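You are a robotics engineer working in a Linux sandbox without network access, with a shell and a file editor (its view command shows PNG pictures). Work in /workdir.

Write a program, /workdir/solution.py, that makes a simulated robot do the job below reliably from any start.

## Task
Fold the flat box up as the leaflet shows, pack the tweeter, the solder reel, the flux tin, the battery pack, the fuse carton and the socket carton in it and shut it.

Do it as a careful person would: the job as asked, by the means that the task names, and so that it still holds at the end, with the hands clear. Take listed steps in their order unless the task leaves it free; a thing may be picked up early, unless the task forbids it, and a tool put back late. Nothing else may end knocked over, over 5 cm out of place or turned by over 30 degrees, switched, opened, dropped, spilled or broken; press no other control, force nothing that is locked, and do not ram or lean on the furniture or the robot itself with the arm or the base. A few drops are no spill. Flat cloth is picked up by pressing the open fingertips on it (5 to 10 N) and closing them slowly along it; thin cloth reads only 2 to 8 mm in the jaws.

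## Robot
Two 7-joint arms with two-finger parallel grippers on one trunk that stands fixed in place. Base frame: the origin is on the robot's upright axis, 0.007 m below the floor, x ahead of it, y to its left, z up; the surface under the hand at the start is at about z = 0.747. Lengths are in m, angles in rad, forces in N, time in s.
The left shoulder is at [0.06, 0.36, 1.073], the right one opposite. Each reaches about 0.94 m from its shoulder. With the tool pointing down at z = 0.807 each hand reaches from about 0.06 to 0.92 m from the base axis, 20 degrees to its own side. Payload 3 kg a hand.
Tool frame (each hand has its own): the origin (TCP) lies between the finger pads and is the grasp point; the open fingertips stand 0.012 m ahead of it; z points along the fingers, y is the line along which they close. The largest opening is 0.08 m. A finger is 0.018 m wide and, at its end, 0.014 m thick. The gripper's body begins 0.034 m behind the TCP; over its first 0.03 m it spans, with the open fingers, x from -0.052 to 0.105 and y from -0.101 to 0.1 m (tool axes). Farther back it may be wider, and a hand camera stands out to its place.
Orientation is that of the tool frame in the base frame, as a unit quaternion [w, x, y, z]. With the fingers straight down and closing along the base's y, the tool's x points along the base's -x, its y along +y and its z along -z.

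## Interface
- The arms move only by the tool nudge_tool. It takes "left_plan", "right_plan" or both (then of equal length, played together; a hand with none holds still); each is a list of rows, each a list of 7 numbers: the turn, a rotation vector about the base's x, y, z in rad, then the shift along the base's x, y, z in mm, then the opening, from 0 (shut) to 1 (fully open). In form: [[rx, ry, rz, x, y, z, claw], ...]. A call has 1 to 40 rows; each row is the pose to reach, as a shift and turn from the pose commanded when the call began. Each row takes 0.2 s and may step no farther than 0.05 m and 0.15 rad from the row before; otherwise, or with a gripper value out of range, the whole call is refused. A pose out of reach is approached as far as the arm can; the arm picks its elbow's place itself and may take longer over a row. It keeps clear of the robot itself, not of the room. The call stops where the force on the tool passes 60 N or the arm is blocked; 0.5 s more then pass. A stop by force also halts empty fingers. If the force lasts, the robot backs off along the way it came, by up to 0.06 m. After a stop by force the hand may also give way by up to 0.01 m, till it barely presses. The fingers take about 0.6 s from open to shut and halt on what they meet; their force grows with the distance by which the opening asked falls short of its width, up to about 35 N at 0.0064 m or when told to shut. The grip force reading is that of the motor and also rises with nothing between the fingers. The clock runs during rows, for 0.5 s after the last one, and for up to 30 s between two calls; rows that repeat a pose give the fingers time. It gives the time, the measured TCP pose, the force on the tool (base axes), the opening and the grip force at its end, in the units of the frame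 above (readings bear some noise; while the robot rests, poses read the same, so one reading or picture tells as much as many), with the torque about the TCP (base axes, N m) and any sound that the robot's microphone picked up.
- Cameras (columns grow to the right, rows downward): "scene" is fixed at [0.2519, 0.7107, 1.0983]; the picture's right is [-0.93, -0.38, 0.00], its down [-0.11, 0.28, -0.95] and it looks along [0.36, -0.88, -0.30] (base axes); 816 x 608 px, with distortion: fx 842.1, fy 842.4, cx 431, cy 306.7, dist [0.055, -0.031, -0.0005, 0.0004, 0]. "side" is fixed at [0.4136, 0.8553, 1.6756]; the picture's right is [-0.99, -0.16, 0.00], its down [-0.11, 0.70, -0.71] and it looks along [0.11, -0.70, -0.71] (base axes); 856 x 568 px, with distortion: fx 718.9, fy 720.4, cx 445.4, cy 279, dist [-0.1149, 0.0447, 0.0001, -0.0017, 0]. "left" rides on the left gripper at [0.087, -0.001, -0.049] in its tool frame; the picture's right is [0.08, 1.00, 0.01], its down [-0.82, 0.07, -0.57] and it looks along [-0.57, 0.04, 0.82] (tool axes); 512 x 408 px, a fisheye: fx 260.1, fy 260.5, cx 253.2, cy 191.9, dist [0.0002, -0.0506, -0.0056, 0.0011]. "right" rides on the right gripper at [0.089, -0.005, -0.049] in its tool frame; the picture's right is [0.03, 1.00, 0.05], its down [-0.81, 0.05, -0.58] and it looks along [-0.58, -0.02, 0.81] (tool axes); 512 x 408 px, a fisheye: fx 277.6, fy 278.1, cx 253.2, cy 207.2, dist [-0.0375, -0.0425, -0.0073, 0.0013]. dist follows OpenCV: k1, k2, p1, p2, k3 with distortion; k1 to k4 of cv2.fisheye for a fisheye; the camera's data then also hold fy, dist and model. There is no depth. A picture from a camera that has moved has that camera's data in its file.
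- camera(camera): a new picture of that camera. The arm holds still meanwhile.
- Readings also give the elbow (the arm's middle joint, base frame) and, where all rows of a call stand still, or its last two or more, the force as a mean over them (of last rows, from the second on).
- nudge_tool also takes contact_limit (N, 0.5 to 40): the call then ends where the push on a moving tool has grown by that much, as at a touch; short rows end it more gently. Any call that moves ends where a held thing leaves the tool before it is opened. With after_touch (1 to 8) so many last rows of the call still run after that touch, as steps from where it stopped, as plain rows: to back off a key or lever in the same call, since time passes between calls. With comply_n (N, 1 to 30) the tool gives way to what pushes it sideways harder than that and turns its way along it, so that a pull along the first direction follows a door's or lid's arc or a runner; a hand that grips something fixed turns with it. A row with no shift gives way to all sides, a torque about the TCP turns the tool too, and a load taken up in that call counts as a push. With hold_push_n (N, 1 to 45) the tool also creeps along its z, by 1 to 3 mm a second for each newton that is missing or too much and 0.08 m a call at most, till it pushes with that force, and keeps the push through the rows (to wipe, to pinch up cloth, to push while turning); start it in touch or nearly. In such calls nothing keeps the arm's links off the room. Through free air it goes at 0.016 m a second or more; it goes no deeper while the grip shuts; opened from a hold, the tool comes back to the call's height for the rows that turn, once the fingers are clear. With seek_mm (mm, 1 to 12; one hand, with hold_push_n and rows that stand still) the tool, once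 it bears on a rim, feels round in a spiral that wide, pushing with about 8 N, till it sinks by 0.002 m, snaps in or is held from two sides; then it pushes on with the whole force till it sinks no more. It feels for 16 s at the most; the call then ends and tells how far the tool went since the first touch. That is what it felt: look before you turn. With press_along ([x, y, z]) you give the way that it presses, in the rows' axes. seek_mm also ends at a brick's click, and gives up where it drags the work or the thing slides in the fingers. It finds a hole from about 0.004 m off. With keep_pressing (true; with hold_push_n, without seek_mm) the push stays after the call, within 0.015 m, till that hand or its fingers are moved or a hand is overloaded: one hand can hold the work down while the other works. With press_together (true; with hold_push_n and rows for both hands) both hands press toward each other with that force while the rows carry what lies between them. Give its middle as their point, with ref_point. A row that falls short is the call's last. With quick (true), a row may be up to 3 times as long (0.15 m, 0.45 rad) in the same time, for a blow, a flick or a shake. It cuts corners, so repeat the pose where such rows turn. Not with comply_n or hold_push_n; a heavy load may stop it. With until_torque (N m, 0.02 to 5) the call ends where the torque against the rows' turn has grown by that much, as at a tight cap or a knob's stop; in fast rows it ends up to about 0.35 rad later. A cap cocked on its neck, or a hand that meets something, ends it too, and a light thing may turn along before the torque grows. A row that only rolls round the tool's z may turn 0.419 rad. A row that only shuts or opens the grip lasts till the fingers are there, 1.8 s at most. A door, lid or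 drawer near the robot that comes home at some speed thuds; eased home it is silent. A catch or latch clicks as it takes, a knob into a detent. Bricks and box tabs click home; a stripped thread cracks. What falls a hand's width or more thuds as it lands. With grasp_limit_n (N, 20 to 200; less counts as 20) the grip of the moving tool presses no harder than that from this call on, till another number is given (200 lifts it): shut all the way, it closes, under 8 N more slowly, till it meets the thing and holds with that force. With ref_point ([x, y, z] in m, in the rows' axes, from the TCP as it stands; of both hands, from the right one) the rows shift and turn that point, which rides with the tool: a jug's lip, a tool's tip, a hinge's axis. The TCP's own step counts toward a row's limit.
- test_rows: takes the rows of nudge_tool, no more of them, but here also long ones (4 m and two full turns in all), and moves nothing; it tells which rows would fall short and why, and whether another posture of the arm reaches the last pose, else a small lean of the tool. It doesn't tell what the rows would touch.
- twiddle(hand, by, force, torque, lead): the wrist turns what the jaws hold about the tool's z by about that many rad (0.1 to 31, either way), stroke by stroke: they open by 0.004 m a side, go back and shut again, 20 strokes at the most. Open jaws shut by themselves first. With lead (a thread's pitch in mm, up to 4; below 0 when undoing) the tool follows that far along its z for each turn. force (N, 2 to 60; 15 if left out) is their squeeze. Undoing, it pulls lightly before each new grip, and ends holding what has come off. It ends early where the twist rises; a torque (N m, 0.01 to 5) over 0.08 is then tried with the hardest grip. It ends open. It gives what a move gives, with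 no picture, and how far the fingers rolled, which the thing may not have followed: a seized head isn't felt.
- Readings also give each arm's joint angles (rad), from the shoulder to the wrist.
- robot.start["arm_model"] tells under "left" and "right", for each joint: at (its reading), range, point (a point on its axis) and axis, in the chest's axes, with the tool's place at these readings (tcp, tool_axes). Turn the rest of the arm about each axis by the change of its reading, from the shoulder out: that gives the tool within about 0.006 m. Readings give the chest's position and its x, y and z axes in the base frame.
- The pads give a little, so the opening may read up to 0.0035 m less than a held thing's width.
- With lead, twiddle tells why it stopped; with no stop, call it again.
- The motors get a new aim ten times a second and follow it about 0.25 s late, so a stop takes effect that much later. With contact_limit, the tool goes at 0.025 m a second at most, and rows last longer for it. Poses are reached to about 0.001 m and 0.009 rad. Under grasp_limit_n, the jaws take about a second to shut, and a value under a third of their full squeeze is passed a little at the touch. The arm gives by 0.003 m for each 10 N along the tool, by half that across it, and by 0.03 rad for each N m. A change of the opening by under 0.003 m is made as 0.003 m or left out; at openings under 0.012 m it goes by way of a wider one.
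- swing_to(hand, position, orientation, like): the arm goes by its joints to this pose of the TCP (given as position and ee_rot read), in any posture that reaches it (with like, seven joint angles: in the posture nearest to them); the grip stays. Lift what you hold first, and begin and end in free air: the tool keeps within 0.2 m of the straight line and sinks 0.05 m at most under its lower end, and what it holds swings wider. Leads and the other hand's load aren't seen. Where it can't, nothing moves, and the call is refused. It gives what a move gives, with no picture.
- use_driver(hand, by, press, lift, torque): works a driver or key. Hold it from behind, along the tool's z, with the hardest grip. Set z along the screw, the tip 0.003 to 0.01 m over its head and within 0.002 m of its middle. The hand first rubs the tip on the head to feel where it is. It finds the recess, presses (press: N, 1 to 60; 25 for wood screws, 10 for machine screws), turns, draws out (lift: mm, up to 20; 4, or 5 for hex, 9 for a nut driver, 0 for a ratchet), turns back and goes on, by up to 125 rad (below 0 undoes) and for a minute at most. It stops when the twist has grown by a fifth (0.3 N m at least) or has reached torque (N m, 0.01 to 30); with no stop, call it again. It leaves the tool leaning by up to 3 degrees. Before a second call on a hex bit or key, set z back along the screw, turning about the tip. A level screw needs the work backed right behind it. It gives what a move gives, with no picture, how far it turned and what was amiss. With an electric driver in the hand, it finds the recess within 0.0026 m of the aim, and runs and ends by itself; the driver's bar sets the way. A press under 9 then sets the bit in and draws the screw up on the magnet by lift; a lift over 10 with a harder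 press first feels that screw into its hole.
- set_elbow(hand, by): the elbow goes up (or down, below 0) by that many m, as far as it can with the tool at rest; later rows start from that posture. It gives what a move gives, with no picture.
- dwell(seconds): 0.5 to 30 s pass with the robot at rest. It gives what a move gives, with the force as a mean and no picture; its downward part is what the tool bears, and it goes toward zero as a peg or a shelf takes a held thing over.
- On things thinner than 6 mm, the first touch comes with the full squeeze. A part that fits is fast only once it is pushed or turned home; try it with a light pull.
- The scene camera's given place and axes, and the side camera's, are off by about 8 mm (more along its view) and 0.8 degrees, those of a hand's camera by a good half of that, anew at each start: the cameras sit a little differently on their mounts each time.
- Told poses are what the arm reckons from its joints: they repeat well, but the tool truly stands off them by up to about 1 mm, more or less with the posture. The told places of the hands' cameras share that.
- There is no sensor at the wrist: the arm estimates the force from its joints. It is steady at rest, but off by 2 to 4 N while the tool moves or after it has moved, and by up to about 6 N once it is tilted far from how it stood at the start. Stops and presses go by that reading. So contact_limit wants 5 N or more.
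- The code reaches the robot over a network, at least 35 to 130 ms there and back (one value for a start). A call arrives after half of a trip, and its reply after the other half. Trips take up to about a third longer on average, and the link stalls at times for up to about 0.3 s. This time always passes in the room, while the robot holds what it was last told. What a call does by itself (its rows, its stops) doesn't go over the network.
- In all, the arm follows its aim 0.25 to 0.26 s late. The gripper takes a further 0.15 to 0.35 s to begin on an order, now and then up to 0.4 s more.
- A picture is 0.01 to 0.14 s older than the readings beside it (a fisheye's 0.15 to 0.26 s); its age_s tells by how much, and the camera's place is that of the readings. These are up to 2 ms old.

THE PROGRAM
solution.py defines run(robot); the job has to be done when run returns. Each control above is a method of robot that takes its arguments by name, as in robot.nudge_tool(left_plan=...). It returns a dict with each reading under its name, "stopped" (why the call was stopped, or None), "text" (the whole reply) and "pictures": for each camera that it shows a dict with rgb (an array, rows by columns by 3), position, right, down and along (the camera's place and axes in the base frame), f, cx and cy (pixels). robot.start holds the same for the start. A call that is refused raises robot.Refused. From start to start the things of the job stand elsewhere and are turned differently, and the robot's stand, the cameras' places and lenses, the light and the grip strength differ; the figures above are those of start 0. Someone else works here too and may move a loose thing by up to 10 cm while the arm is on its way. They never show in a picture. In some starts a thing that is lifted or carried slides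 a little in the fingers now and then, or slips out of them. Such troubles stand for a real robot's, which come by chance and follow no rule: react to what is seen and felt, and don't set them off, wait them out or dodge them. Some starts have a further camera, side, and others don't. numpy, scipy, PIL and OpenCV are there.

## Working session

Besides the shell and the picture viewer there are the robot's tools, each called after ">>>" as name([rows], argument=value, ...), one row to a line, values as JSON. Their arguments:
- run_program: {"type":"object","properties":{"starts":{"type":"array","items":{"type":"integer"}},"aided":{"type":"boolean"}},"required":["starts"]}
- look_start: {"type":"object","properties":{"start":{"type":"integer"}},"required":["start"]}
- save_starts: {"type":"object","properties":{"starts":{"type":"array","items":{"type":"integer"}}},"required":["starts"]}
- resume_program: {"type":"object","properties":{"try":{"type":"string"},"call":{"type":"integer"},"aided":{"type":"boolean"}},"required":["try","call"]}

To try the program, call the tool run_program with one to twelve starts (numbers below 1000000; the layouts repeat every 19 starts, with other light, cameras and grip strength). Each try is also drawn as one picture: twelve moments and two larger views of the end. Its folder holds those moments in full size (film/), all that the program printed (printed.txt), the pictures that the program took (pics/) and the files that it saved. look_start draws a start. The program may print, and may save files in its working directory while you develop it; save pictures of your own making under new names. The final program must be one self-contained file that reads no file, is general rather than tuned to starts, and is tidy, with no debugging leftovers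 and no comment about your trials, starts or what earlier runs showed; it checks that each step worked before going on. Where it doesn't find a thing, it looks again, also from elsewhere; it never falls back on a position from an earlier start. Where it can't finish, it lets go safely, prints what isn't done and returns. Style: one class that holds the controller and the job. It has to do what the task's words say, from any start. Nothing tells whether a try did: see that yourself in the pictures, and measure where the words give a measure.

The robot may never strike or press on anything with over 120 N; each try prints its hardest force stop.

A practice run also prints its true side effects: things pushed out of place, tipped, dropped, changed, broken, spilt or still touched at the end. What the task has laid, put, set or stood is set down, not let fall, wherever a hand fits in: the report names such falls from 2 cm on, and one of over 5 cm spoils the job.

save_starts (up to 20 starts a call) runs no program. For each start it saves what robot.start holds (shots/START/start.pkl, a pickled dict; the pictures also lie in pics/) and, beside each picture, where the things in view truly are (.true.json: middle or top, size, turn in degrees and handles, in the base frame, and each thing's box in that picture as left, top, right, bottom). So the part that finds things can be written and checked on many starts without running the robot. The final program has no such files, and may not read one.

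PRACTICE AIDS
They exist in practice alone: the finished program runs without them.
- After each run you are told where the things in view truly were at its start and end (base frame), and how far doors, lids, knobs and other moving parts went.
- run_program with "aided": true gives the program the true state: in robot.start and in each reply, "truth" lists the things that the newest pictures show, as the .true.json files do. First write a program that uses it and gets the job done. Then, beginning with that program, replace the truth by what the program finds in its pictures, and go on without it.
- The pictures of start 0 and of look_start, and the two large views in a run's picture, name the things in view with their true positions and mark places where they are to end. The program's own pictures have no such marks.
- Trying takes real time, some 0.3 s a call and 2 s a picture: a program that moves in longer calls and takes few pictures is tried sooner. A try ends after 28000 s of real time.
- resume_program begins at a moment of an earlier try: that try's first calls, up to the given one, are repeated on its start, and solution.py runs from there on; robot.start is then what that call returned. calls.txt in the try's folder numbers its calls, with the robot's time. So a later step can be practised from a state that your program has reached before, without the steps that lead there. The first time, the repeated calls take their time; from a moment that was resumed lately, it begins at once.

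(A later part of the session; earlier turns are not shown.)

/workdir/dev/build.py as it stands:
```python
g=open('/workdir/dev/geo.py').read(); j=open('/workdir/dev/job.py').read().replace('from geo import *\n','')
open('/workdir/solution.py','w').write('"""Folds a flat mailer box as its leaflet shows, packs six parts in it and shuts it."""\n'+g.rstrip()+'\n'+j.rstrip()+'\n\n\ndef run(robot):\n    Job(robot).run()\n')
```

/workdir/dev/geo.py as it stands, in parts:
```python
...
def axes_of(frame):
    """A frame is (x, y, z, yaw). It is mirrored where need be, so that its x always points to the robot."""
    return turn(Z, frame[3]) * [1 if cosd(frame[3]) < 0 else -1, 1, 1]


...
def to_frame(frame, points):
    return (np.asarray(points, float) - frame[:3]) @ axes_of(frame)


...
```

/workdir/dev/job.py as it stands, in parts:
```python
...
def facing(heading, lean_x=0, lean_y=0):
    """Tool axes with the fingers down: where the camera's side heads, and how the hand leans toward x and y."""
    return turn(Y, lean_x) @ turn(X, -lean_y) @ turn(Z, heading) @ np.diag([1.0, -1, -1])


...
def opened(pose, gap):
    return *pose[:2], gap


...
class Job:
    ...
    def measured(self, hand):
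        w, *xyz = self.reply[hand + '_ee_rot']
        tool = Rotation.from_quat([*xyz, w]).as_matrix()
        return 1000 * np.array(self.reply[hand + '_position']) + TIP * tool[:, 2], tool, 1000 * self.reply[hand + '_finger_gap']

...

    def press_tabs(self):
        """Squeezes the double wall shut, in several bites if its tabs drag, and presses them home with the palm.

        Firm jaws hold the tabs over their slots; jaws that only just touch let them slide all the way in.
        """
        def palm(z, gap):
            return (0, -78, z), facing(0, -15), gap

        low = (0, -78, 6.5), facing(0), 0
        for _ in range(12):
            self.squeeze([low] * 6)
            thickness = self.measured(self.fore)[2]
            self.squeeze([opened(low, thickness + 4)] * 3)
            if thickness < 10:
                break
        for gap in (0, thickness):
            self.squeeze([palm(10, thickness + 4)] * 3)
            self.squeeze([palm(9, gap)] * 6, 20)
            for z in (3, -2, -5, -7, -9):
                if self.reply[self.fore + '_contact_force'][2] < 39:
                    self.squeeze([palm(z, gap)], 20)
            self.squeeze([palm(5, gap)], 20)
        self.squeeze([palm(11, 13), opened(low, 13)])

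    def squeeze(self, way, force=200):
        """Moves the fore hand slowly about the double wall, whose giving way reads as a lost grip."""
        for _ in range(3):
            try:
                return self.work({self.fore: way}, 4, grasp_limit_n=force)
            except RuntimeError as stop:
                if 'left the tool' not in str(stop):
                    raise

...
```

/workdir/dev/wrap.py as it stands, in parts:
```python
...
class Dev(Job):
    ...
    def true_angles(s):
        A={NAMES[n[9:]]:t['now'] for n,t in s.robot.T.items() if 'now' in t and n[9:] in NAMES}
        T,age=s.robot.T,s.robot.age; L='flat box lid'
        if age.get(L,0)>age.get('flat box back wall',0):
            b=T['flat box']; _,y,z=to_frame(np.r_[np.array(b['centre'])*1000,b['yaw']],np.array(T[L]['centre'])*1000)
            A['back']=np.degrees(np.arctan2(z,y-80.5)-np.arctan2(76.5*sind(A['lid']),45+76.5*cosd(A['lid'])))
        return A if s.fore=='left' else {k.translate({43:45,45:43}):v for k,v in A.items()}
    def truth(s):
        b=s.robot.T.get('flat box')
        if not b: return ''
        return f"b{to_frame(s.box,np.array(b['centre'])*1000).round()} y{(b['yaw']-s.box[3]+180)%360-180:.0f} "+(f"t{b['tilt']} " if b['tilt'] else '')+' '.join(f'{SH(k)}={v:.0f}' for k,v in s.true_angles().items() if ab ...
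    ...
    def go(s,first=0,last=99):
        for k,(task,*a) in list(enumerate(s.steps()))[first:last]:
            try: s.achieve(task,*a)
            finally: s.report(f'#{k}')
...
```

```bash
cd /workdir && cat > dev/tabs.py <<'E'
import sys; sys.path.insert(0,'/workdir/dev')
from wrap import *
def palm(z,gap,y=0,x=0,lean=0): return (x,-78+y,z),facing(0,-15,lean),gap
def say(j,tag):
    A=j.true_angles(); h=j.fore
    print(tag,to_frame(j.box,j.measured(h)[0]),(np.array(j.reply[h+'_contact_force'])@axes_of(j.box)).round(),'g%.1f'%j.measured(h)[2],'c',j.clicks,[A.get(k) for k in('front','top','inner','side+','side-')],j.truth().split(' y')[0])
E
cat > solution.py <<'E'
import sys; sys.path.insert(0,'/workdir/dev')
from tabs import *
def run(robot):
    j=Dev(robot,'148_start94/415',456); say(j,'start'); F=lambda:j.reply[j.fore+'_contact_force'][2]
    for gap in (13,):
        j.squeeze([palm(10,13)]*3); say(j,'open')
        for z in (3,-2,-5,-7,-9,-11):
            if F()<45: j.squeeze([palm(z,gap)],20); say(j,z); last=z
        for y in (-3,3,0):
            j.squeeze([palm(last+3,gap,y)]*2,20); say(j,f'y{y}')
        j.squeeze([palm(10,gap)],20); say(j,'up')
E
```

```text
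(no output)
```

>>> resume_program(try="148_start94", call=456, aided=true)

```text
start 94: the program ran to its end; ended at 837 s after 10 calls; force stops 0; side effects: spares roll is still touched; picture: runs/152_start94/film.png
truly, at the start (base frame, m): flat box middle [0.567, 0.058, 0.739], turned 137.0 degrees; tweeter middle [0.49, 0.313, 0.748], turned 67.0 degrees; flat box inside top [0.566, 0.057, 0.74], turned 137.0 degrees; solder reel middle [0.658, -0.327, 0.747], turned -33.0 degrees; flux tin middle [0.739, -0.334, 0.746], turned -22.0 degrees; battery pack middle [0.755, 0.306, 0.745], turned -126.0 degrees; fuse carton middle [0.659, 0.33, 0.746], turned 45.0 degrees; socket carton middle [0.495, -0.377, 0.748], turned 42.0 degrees; flat box right side middle [0.48, 0.139, 0.739], turned to 0.0 degrees (shut 90.0, open 0.0); flat box left lid wing middle [0.507, -0.167, 0.739], turned to 0.0 degrees (shut 90.0, open 0.0); flat box right front ear middle [0.552, 0.217, 0.739], turned to -0.0 degrees (shut 90.0, open 0.0); flat box lid flap middle [0.364, -0.16, 0.739], turned to 0.0 degrees (shut 90.0, open 0.0); flat box right back ear middle [0.409, 0.063, 0.739], turned to 0.0 degrees (shut 90.0, open 0.0); flat box front wall middle [0.638, 0.135, 0.739], turned to -0.0 degrees (shut 90.0, open 0.0); flat box lid middle [0.429, -0.091, 0.739], turned to -0.0 degrees (shut 90.0, open 0.0); flat box wall top middle [0.656, 0.153, 0.739], turned to -0.0 degrees (shut 90.0, open 0.0)
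truly, at the end (base frame, m): flat box middle [0.522, 0.029, 0.739], turned -180.0 degrees; tweeter middle [0.49, 0.313, 0.748], turned 67.0 degrees; flat box inside top [0.522, 0.027, 0.74], turned -180.0 degrees; solder reel middle [0.652, -0.341, 0.747], turned -31.0 degrees; flux tin middle [0.739, -0.334, 0.746], turned -22.0 degrees; battery pack middle [0.755, 0.306, 0.745], turned -126.0 degrees; fuse carton middle [0.659, 0.33, 0.746], turned 45.0 degrees; socket carton middle [0.503, -0.397, 0.748], turned -5.0 degrees; flat box front wall middle [0.522, 0.111, 0.761], turned to 89.4 degrees (shut 90.0, open 0.0); flat box inner wall middle [0.522, 0.103, 0.761], turned to 88.6 degrees (shut 90.0, open 0.0); flat box wall top middle [0.522, 0.107, 0.784], turned to 90.5 degrees (shut 90.0, open 0.0); flat box left front ear middle [0.59, 0.107, 0.761], turned to 89.6 degrees (shut 90.0, open 0.0); flat box right front ear middle [0.454, 0.107, 0.761], turned to 89.6 degrees (shut 90.0, open 0.0); flat box lid middle [0.522, -0.174, 0.739], turned to 0.1 degrees (shut 90.0, open 0.0); flat box left side middle [0.619, 0.029, 0.761], turned to 89.3 degrees (shut 90.0, open 0.0); flat box right side middle [0.425, 0.029, 0.761], turned to 89.3 degrees (shut 90.0, open 0.0)
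truly, parts that move: flat box right side turns from 90 (shut) to 0 (open) degrees: 0 at the start, 0 to 143.4 on the way, 89.3 at the end; flat box left lid wing turns from 90 (shut) to 0 (open) degrees: 0 at the start, 0 to 0.1 on the way, 0.1 at the end; flat box right front ear turns from 90 (shut) to 0 (open) degrees: -0 at the start, -14.8 to 138.3 on the way, 89.6 at the end; flat box lid flap turns from 90 (shut) to 0 (open) degrees: 0 at the start, -0.5 to 0 on the way, -0.3 at the end; flat box right back ear turns from 90 (shut) to 0 (open) degrees: 0 at the start, -15.1 to 0.1 on the way, -1.5 at the end; flat box front wall turns from 90 (shut) to 0 (open) degrees: -0 at the start, -0 to 93.3 on the way, 89.4 at the end; flat box lid turns from 90 (shut) to 0 (open) degrees: -0 at the start, -0 to 0.2 on the way, 0.1 at the end; flat box wall top turns from 90 (shut) to 0 (open) degrees: -0 at the start, -0 to 99 on the way, 90.5 at the end
start [ -0.8 -77.8   9.5] [ 1. -3. 14.] g9.1 c 0 [90.1, 81.9, 98.7, 88.8, 88.8] b[-0. -0.  2.]
open [  0.3 -78.    7.2] [-1. -0.  6.] g13.1 c 0 [89.4, 83.5, 95.5, 88.8, 88.8] b[-0. -0.  2.]
3 [ -0.7 -76.8   6.2] [ 4. -2. 20.] g13.1 c 0 [90.6, 89.2, 89.9, 89.2, 89.2] b[-0. -0.  2.]
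-2 [ -1.2 -76.8   5.8] [ 7. -4. 31.] g13.1 c 0 [90.6, 89.2, 89.9, 89.2, 89.2] b[-0. -0.  2.]
-5 [ -1.3 -76.7   5.6] [10. -6. 39.] g13.1 c 0 [90.6, 89.2, 89.9, 89.2, 89.2] b[-0. -0.  2.]
-7 [ -1.7 -76.6   5.5] [12. -7. 44.] g13.1 c 0 [90.7, 89.2, 89.9, 89.2, 89.2] b[-0. -0.  2.]
-9 [ -2.  -76.5   5.4] [14. -8. 50.] g13.1 c 0 [90.7, 89.2, 89.9, 89.2, 89.2] b[-0. -0.  2.]
y-3 [ -1.8 -77.2   5.7] [10. -1. 41.] g13.1 c 0 [89.8, 89.9, 89.2, 89.2, 89.2] b[-0. -0.  2.]
y3 [ -3.6 -74.7   5.4] [ 7. -8. 40.] g13.1 c 0 [90.7, 89.9, 89.1, 89.3, 89.3] b[-2.  1.  2.]
y0 [ -3.5 -75.    5.5] [ 5. -2. 39.] g13.1 c 0 [90.6, 89.9, 89.1, 89.3, 89.3] b[-2.  1.  2.]
up [  0.5 -77.5   6.7] [-2.  0.  4.] g13.1 c 0 [89.4, 90.5, 88.6, 89.3, 89.3] b[-0.  1.  2.]
```

```bash
cd /workdir && python - <<'E'
p='dev/job.py'; s=open(p).read()
a=s.index("    def press_tabs(self):"); b=s.index("    def squeeze(self")
s=s[:a]+'''    def press_tabs(self):
        """Squeezes the double wall shut, in several bites if its tabs drag, and presses them home with the palm.

        The jaws hold the tabs over their slots till they click; slack jaws then let them slide all the way in.
        """
        def palm(z, gap):
            return (0, -78, z), facing(0, -15), gap

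        def press(gap, force):
            self.squeeze([palm(10, thickness + 4)] * 3)
            self.squeeze([palm(9, gap)] * 6, 20)
            for z in (3, -2, -5, -7, -9):
                if self.reply[self.fore + '_contact_force'][2] < force:
                    self.squeeze([palm(z, gap)], 20)
            self.squeeze([palm(5, gap)], 20)

        low = (0, -78, 6.5), facing(0), 0
        for _ in range(12):
            self.squeeze([low] * 6)
            thickness = self.measured(self.fore)[2]
            self.squeeze([opened(low, thickness + 4)] * 3)
            if thickness < 10:
                break
        press(0, 39)
        press(thickness, 39)
        if self.clicks > 1:
            press(thickness + 4, 35)
        self.squeeze([palm(11, 13), opened(low, 13)])

'''+s[b:]
open(p,'w').write(s)
E
cp dev/job.py dev/job_ctx19a.py
cat > solution.py <<'E'
import sys; sys.path.insert(0,'/workdir/dev')
from wrap import *
def run(robot):
    j=Dev(robot)
    try: j.go(0,8)
    except (RuntimeError,TimeoutError) as e: print(e)
    A=j.true_angles(); print(j.clicks,A['top'],A['inner'])
E
grep -v "nudge_tool$\|camera$\|swing_to$\|dwell$" runs/150_start15202/calls.txt runs/149_start4035/calls.txt | cut -c1-200
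```

```text
(no output)
```

>>> run_program(starts=[86,92,15202,4035], aided=true)

```text
start 86: the program ran to its end; ended at 533 s after 325 calls; force stops 0; side effects: none; picture: runs/153_start86/film.png
truly, at the start (base frame, m): flat box middle [0.612, -0.056, 0.748], turned 171.0 degrees; tweeter middle [0.634, 0.293, 0.757], turned 157.0 degrees; flat box inside top [0.612, -0.058, 0.749], turned 171.0 degrees; solder reel middle [0.556, 0.183, 0.757], turned -155.0 degrees; flux tin middle [0.719, 0.245, 0.755], turned 31.0 degrees; battery pack middle [0.444, -0.16, 0.755], turned 101.0 degrees; fuse carton middle [0.495, -0.457, 0.755], turned 29.0 degrees; socket carton middle [0.757, -0.432, 0.756], turned -124.0 degrees; flat box inner wall middle [0.636, 0.098, 0.748], turned to 0.0 degrees (shut 90.0, open 0.0); flat box wall top middle [0.632, 0.073, 0.748], turned to -0.0 degrees (shut 90.0, open 0.0); flat box front wall middle [0.628, 0.047, 0.748], turned to -0.0 degrees (shut 90.0, open 0.0); flat box left front ear middle [0.746, 0.031, 0.748], turned to -0.0 degrees (shut 90.0, open 0.0); flat box right front ear middle [0.511, 0.068, 0.748], turned to -0.0 degrees (shut 90.0, open 0.0); flat box lid middle [0.581, -0.257, 0.748], turned to 0.0 degrees (shut 90.0, open 0.0); flat box lid flap middle [0.566, -0.35, 0.748], turned to 0.0 degrees (shut 90.0, open 0.0); flat box left lid wing middle [0.688, -0.276, 0.748], turned to 0.0 degrees (shut 90.0, open 0.0)
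truly, at the end (base frame, m): flat box middle [0.554, 0.026, 0.748], turned 170.0 degrees; tweeter middle [0.634, 0.293, 0.757], turned 157.0 degrees; flat box inside top [0.554, 0.024, 0.749], turned 170.0 degrees; solder reel middle [0.544, 0.309, 0.757], turned -137.0 degrees; flux tin middle [0.719, 0.245, 0.755], turned 31.0 degrees; battery pack middle [0.447, -0.4, 0.755], turned -6.0 degrees; fuse carton middle [0.495, -0.457, 0.755], turned 29.0 degrees; socket carton middle [0.757, -0.432, 0.756], turned -124.0 degrees; flat box wall top middle [0.568, 0.103, 0.793], turned to 87.0 degrees (shut 90.0, open 0.0); flat box inner wall middle [0.567, 0.099, 0.771], turned to 92.1 degrees (shut 90.0, open 0.0); flat box front wall middle [0.569, 0.106, 0.771], turned to 89.4 degrees (shut 90.0, open 0.0); flat box left front ear middle [0.635, 0.09, 0.771], turned to 89.6 degrees (shut 90.0, open 0.0); flat box right front ear middle [0.501, 0.115, 0.771], turned to 89.6 degrees (shut 90.0, open 0.0); flat box left side middle [0.649, 0.008, 0.771], turned to 89.2 degrees (shut 90.0, open 0.0); flat box right side middle [0.459, 0.043, 0.771], turned to 89.2 degrees (shut 90.0, open 0.0); flat box back wall middle [0.535, -0.077, 0.748], turned to -0.0 degrees (shut 90.0, open 0.0)
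truly, parts that move: flat box inner wall turns from 90 (shut) to 0 (open) degrees: 0 at the start, 0 to 123 on the way, 92.1 at the end; flat box wall top turns from 90 (shut) to 0 (open) degrees: -0 at the start, -0 to 89.3 on the way, 87 at the end; flat box front wall turns from 90 (shut) to 0 (open) degrees: -0 at the start, -0 to 93.8 on the way, 89.4 at the end; flat box left front ear turns from 90 (shut) to 0 (open) degrees: -0 at the start, -21.4 to 139.1 on the way, 89.6 at the end; flat box right front ear turns from 90 (shut) to 0 (open) degrees: -0 at the start, -12.8 to 138.9 on the way, 89.6 at the end; flat box lid turns from 90 (shut) to 0 (open) degrees: 0 at the start, -0.4 to 0.1 on the way, 0 at the end; flat box lid flap turns from 90 (shut) to 0 (open) degrees: 0 at the start, 0 to 0.2 on the way, 0.2 at the end; flat box left lid wing turns from 90 (shut) to 0 (open) degrees: 0 at the start, 0 to 0.1 on the way, 0.1 at the end
2 87.0 92.1

start 92: the program ran to its end; ended at 524 s after 306 calls; force stops 1, the hardest at 60 N; side effects: none; picture: runs/153_start92/film.png
truly, at the start (base frame, m): flat box middle [0.563, 0.021, 0.742], turned -173.0 degrees; tweeter middle [0.629, -0.316, 0.752], turned 96.0 degrees; flat box inside top [0.563, 0.02, 0.743], turned -173.0 degrees; solder reel middle [0.476, 0.327, 0.75], turned 78.0 degrees; flux tin middle [0.56, -0.401, 0.749], turned 67.0 degrees; battery pack middle [0.645, -0.414, 0.748], turned -15.0 degrees; fuse carton middle [0.582, 0.405, 0.749], turned 172.0 degrees; socket carton middle [0.407, 0.272, 0.75], turned -101.0 degrees; flat box inner wall middle [0.545, 0.176, 0.742], turned to 0.0 degrees (shut 90.0, open 0.0); flat box wall top middle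 [0.548, 0.15, 0.742], turned to -0.0 degrees (shut 90.0, open 0.0); flat box front wall middle [0.551, 0.125, 0.742], turned to -0.0 degrees (shut 90.0, open 0.0); flat box right front ear middle [0.432, 0.113, 0.742], turned to -0.0 degrees (shut 90.0, open 0.0); flat box lid flap middle [0.598, -0.275, 0.742], turned to 0.0 degrees (shut 90.0, open 0.0); flat box lid middle [0.587, -0.181, 0.742], turned to 0.0 degrees (shut 90.0, open 0.0); flat box left front ear middle [0.669, 0.141, 0.742], turned to -0.0 degrees (shut 90.0, open 0.0); flat box left lid wing middle [0.696, -0.171, 0.742], turned to 0.0 degrees (shut 90.0, open 0.0)
truly, at the end (base frame, m): flat box middle [0.484, 0.03, 0.742], turned -175.0 degrees; tweeter middle [0.691, -0.348, 0.752], turned 97.0 degrees; flat box inside top [0.484, 0.028, 0.743], turned -175.0 degrees; solder reel middle [0.476, 0.327, 0.75], turned 78.0 degrees; flux tin middle [0.56, -0.401, 0.749], turned 67.0 degrees; battery pack middle [0.645, -0.414, 0.748], turned -15.0 degrees; fuse carton middle [0.582, 0.405, 0.749], turned 172.0 degrees; socket carton middle [0.407, 0.272, 0.75], turned -101.0 degrees; flat box wall top middle [0.477, 0.108, 0.787], turned to 89.1 degrees (shut 90.0, open 0.0); flat box inner wall middle [0.478, 0.105, 0.765], turned to 90.0 degrees (shut 90.0, open 0.0); flat box front wall middle [0.477, 0.112, 0.764], turned to 89.3 degrees (shut 90.0, open 0.0); flat box left front ear middle [0.545, 0.114, 0.765], turned to 89.6 degrees (shut 90.0, open 0.0); flat box right front ear middle [0.409, 0.102, 0.765], turned to 89.6 degrees (shut 90.0, open 0.0); flat box left side middle [0.581, 0.039, 0.764], turned to 89.2 degrees (shut 90.0, open 0.0); flat box right side middle [0.388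, 0.022, 0.764], turned to 89.2 degrees (shut 90.0, open 0.0); flat box back wall middle [0.493, -0.074, 0.742], turned to -0.0 degrees (shut 90.0, open 0.0)
truly, parts that move: flat box inner wall turns from 90 (shut) to 0 (open) degrees: 0 at the start, 0 to 109.6 on the way, 90 at the end; flat box wall top turns from 90 (shut) to 0 (open) degrees: -0 at the start, -0 to 98.3 on the way, 89.1 at the end; flat box front wall turns from 90 (shut) to 0 (open) degrees: -0 at the start, -0 to 93.3 on the way, 89.3 at the end; flat box right front ear turns from 90 (shut) to 0 (open) degrees: -0 at the start, -10.6 to 140.1 on the way, 89.6 at the end; flat box lid flap turns from 90 (shut) to 0 (open) degrees: 0 at the start, 0 to 0.1 on the way, 0 at the end; flat box lid turns from 90 (shut) to 0 (open) degrees: 0 at the start, 0 to 0.1 on the way, 0 at the end; flat box left front ear turns from 90 (shut) to 0 (open) degrees: -0 at the start, -13 to 139 on the way, 89.6 at the end; flat box left lid wing turns from 90 (shut) to 0 (open) degrees: 0 at the start, 0 to 0.3 on the way, 0.3 at the end
Setback in folding the near side: stopped in row 10 (left hand): the force on the tool passed its limit at 60 N (the readings are from after the stop); the commanded pose is now the measured one
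2 89.1 90.0

start 15202: the program ran to its end; ended at 2303 s after 1504 calls; force stops 0; side effects: none; picture: runs/153_start15202/film.png
truly, at the start (base frame, m): flat box middle [0.519, -0.024, 0.74], turned -169.0 degrees; tweeter middle [0.42, 0.284, 0.749], turned -144.0 degrees; flat box inside top [0.519, -0.025, 0.741], turned -169.0 degrees; solder reel middle [0.726, 0.275, 0.748], turned -28.0 degrees; flux tin middle [0.607, 0.236, 0.747], turned -136.0 degrees; battery pack middle [0.564, -0.469, 0.746], turned -157.0 degrees; fuse carton middle [0.742, -0.351, 0.747], turned 104.0 degrees; socket carton middle [0.7, -0.451, 0.748], turned 147.0 degrees; flat box lid flap middle [0.574, -0.316, 0.74], turned to 0.0 degrees (shut 90.0, open 0.0); flat box left front ear middle [0.616, 0.103, 0.74], turned to -0.0 degrees (shut 90.0, open 0.0); flat box inner wall middle [0.49, 0.129, 0.74], turned to 0.0 degrees (shut 90.0, open 0.0); flat box wall top middle [0.495, 0.104, 0.74], turned to -0.0 degrees (shut 90.0, open 0.0); flat box lid middle [0.557, -0.224, 0.74], turned to 0.0 degrees (shut 90.0, open 0.0); flat box front wall middle [0.5, 0.079, 0.74], turned to -0.0 degrees (shut 90.0, open 0.0); flat box right lid wing middle [0.45, -0.247, 0.74], turned to 0.0 degrees (shut 90.0, open 0.0); flat box left lid wing middle [0.665, -0.206, 0.74], turned to 0.0 degrees (shut 90.0, open 0.0)
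truly, at the end (base frame, m): flat box middle [0.507, -0.023, 0.74], turned -176.0 degrees; tweeter middle [0.42, 0.284, 0.749], turned -144.0 degrees; flat box inside top [0.507, -0.025, 0.741], turned -176.0 degrees; solder reel middle [0.726, 0.275, 0.748], turned -28.0 degrees; flux tin middle [0.608, 0.26, 0.747], turned -135.0 degrees; battery pack middle [0.564, -0.469, 0.746], turned -157.0 degrees; fuse carton middle [0.742, -0.351, 0.747], turned 104.0 degrees; socket carton middle [0.7, -0.451, 0.748], turned 147.0 degrees; flat box inner wall middle [0.497, 0.116, 0.773], turned to 35.4 degrees (shut 90.0, open 0.0); flat box wall top middle [0.498, 0.105, 0.751], turned to 18.6 degrees (shut 90.0, open 0.0); flat box front wall middle [0.5, 0.08, 0.745], turned to 12.7 degrees (shut 90.0, open 0.0); flat box left front ear middle [0.573, 0.066, 0.766], turned to 77.1 degrees (shut 90.0, open 0.0); flat box back wall middle [0.515, -0.127, 0.74], turned to -0.1 degrees (shut 90.0, open 0.0); flat box right front ear middle [0.429, 0.056, 0.766], turned to 77.1 degrees (shut 90.0, open 0.0); flat box lid middle [0.522, -0.226, 0.74], turned to 0.1 degrees (shut 90.0, open 0.0); flat box right back ear middle [0.411, -0.134, 0.761], turned to -8.7 degrees (shut 90.0, open 0.0)
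truly, parts that move: flat box lid flap turns from 90 (shut) to 0 (open) degrees: 0 at the start, 0 to 0.6 on the way, -0 at the end; flat box left front ear turns from 90 (shut) to 0 (open) degrees: -0 at the start, -17.7 to 138 on the way, 77.1 at the end; flat box inner wall turns from 90 (shut) to 0 (open) degrees: 0 at the start, -0.1 to 123.5 on the way, 35.4 at the end; flat box wall top turns from 90 (shut) to 0 (open) degrees: -0 at the start, -0 to 70.2 on the way, 18.6 at the end; flat box lid turns from 90 (shut) to 0 (open) degrees: 0 at the start, -2 to 0.2 on the way, 0.1 at the end; flat box front wall turns from 90 (shut) to 0 (open) degrees: -0 at the start, -0.2 to 93.7 on the way, 12.7 at the end; flat box right lid wing turns from 90 (shut) to 0 (open) degrees: 0 at the start, 0 to 0 on the way, 0 at the end; flat box left lid wing turns from 90 (shut) to 0 (open) degrees: 0 at the start, 0 to 1.1 on the way, 1 at the end
locking the front wall
0 18.6 35.4

start 4035: the program ran to its end; ended at 2605 s after 1373 calls; force stops 1, the hardest at 66 N; side effects: none; picture: runs/153_start4035/film.png
truly, at the start (base frame, m): flat box middle [0.509, 0.093, 0.742], turned 161.0 degrees; tweeter middle [0.615, 0.296, 0.752], turned 128.0 degrees; flat box inside top [0.509, 0.092, 0.744], turned 161.0 degrees; solder reel middle [0.612, -0.34, 0.751], turned 142.0 degrees; flux tin middle [0.407, 0.281, 0.749], turned -135.0 degrees; battery pack middle [0.527, -0.405, 0.749], turned 36.0 degrees; fuse carton middle [0.494, -0.336, 0.75], turned -43.0 degrees; socket carton middle [0.591, 0.402, 0.751], turned -24.0 degrees; flat box right front ear middle [0.432, 0.233, 0.742], turned to -0.0 degrees (shut 90.0, open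 0.0); flat box inner wall middle [0.56, 0.24, 0.742], turned to 0.0 degrees (shut 90.0, open 0.0); flat box wall top middle [0.552, 0.216, 0.742], turned to -0.0 degrees (shut 90.0, open 0.0); flat box front wall middle [0.544, 0.192, 0.742], turned to -0.0 degrees (shut 90.0, open 0.0); flat box right side middle [0.397, 0.132, 0.742], turned to 0.0 degrees (shut 90.0, open 0.0); flat box left lid wing middle [0.544, -0.138, 0.742], turned to 0.0 degrees (shut 90.0, open 0.0); flat box left front ear middle [0.657, 0.155, 0.742], turned to -0.0 degrees (shut 90.0, open 0.0); flat box lid flap middle [0.411, -0.188, 0.742], turned to 0.0 degrees (shut 90.0, open 0.0)
truly, at the end (base frame, m): flat box middle [0.466, 0.029, 0.742], turned 178.0 degrees; tweeter middle [0.648, 0.304, 0.752], turned 132.0 degrees; flat box inside top [0.466, 0.028, 0.744], turned 178.0 degrees; solder reel middle [0.612, -0.34, 0.751], turned 142.0 degrees; flux tin middle [0.395, 0.34, 0.749], turned -124.0 degrees; battery pack middle [0.527, -0.405, 0.749], turned 36.0 degrees; fuse carton middle [0.437, -0.396, 0.75], turned -6.0 degrees; socket carton middle [0.591, 0.402, 0.751], turned -24.0 degrees; flat box wall top middle [0.469, 0.108, 0.787], turned to 88.9 degrees (shut 90.0, open 0.0); flat box inner wall middle [0.469, 0.104, 0.765], turned to 90.2 degrees (shut 90.0, open 0.0); flat box front wall middle [0.469, 0.111, 0.765], turned to 89.3 degrees (shut 90.0, open 0.0); flat box left front ear middle [0.537, 0.105, 0.765], turned to 89.6 degrees (shut 90.0, open 0.0); flat box right front ear middle [0.401, 0.111, 0.765], turned to 89.6 degrees (shut 90.0, open 0.0); flat box left side middle [0.563, 0.025, 0.765], turned to 89.2 degrees (shut 90.0, open 0.0); flat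 box right side middle [0.369, 0.033, 0.765], turned to 89.2 degrees (shut 90.0, open 0.0); flat box back wall middle [0.462, -0.075, 0.742], turned to -0.0 degrees (shut 90.0, open 0.0)
truly, parts that move: flat box right front ear turns from 90 (shut) to 0 (open) degrees: -0 at the start, -16.8 to 140.9 on the way, 89.6 at the end; flat box inner wall turns from 90 (shut) to 0 (open) degrees: 0 at the start, 0 to 109.3 on the way, 90.2 at the end; flat box wall top turns from 90 (shut) to 0 (open) degrees: -0 at the start, -0 to 98.8 on the way, 88.9 at the end; flat box front wall turns from 90 (shut) to 0 (open) degrees: -0 at the start, -0 to 93.8 on the way, 89.3 at the end; flat box right side turns from 90 (shut) to 0 (open) degrees: 0 at the start, 0 to 144 on the way, 89.2 at the end; flat box left lid wing turns from 90 (shut) to 0 (open) degrees: 0 at the start, 0 to 0.1 on the way, 0.1 at the end; flat box left front ear turns from 90 (shut) to 0 (open) degrees: -0 at the start, -14.8 to 138.4 on the way, 89.6 at the end; flat box lid flap turns from 90 (shut) to 0 (open) degrees: 0 at the start, 0 to 0 on the way, 0 at the end
Setback in moving the fuse carton aside: the carton was missed
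Setback in folding the near side: stopped in row 1 (right hand): the force on the tool passed its limit at 66 N (the readings are from after the stop); the commanded pose is now the measured one
2 88.9 90.2
```

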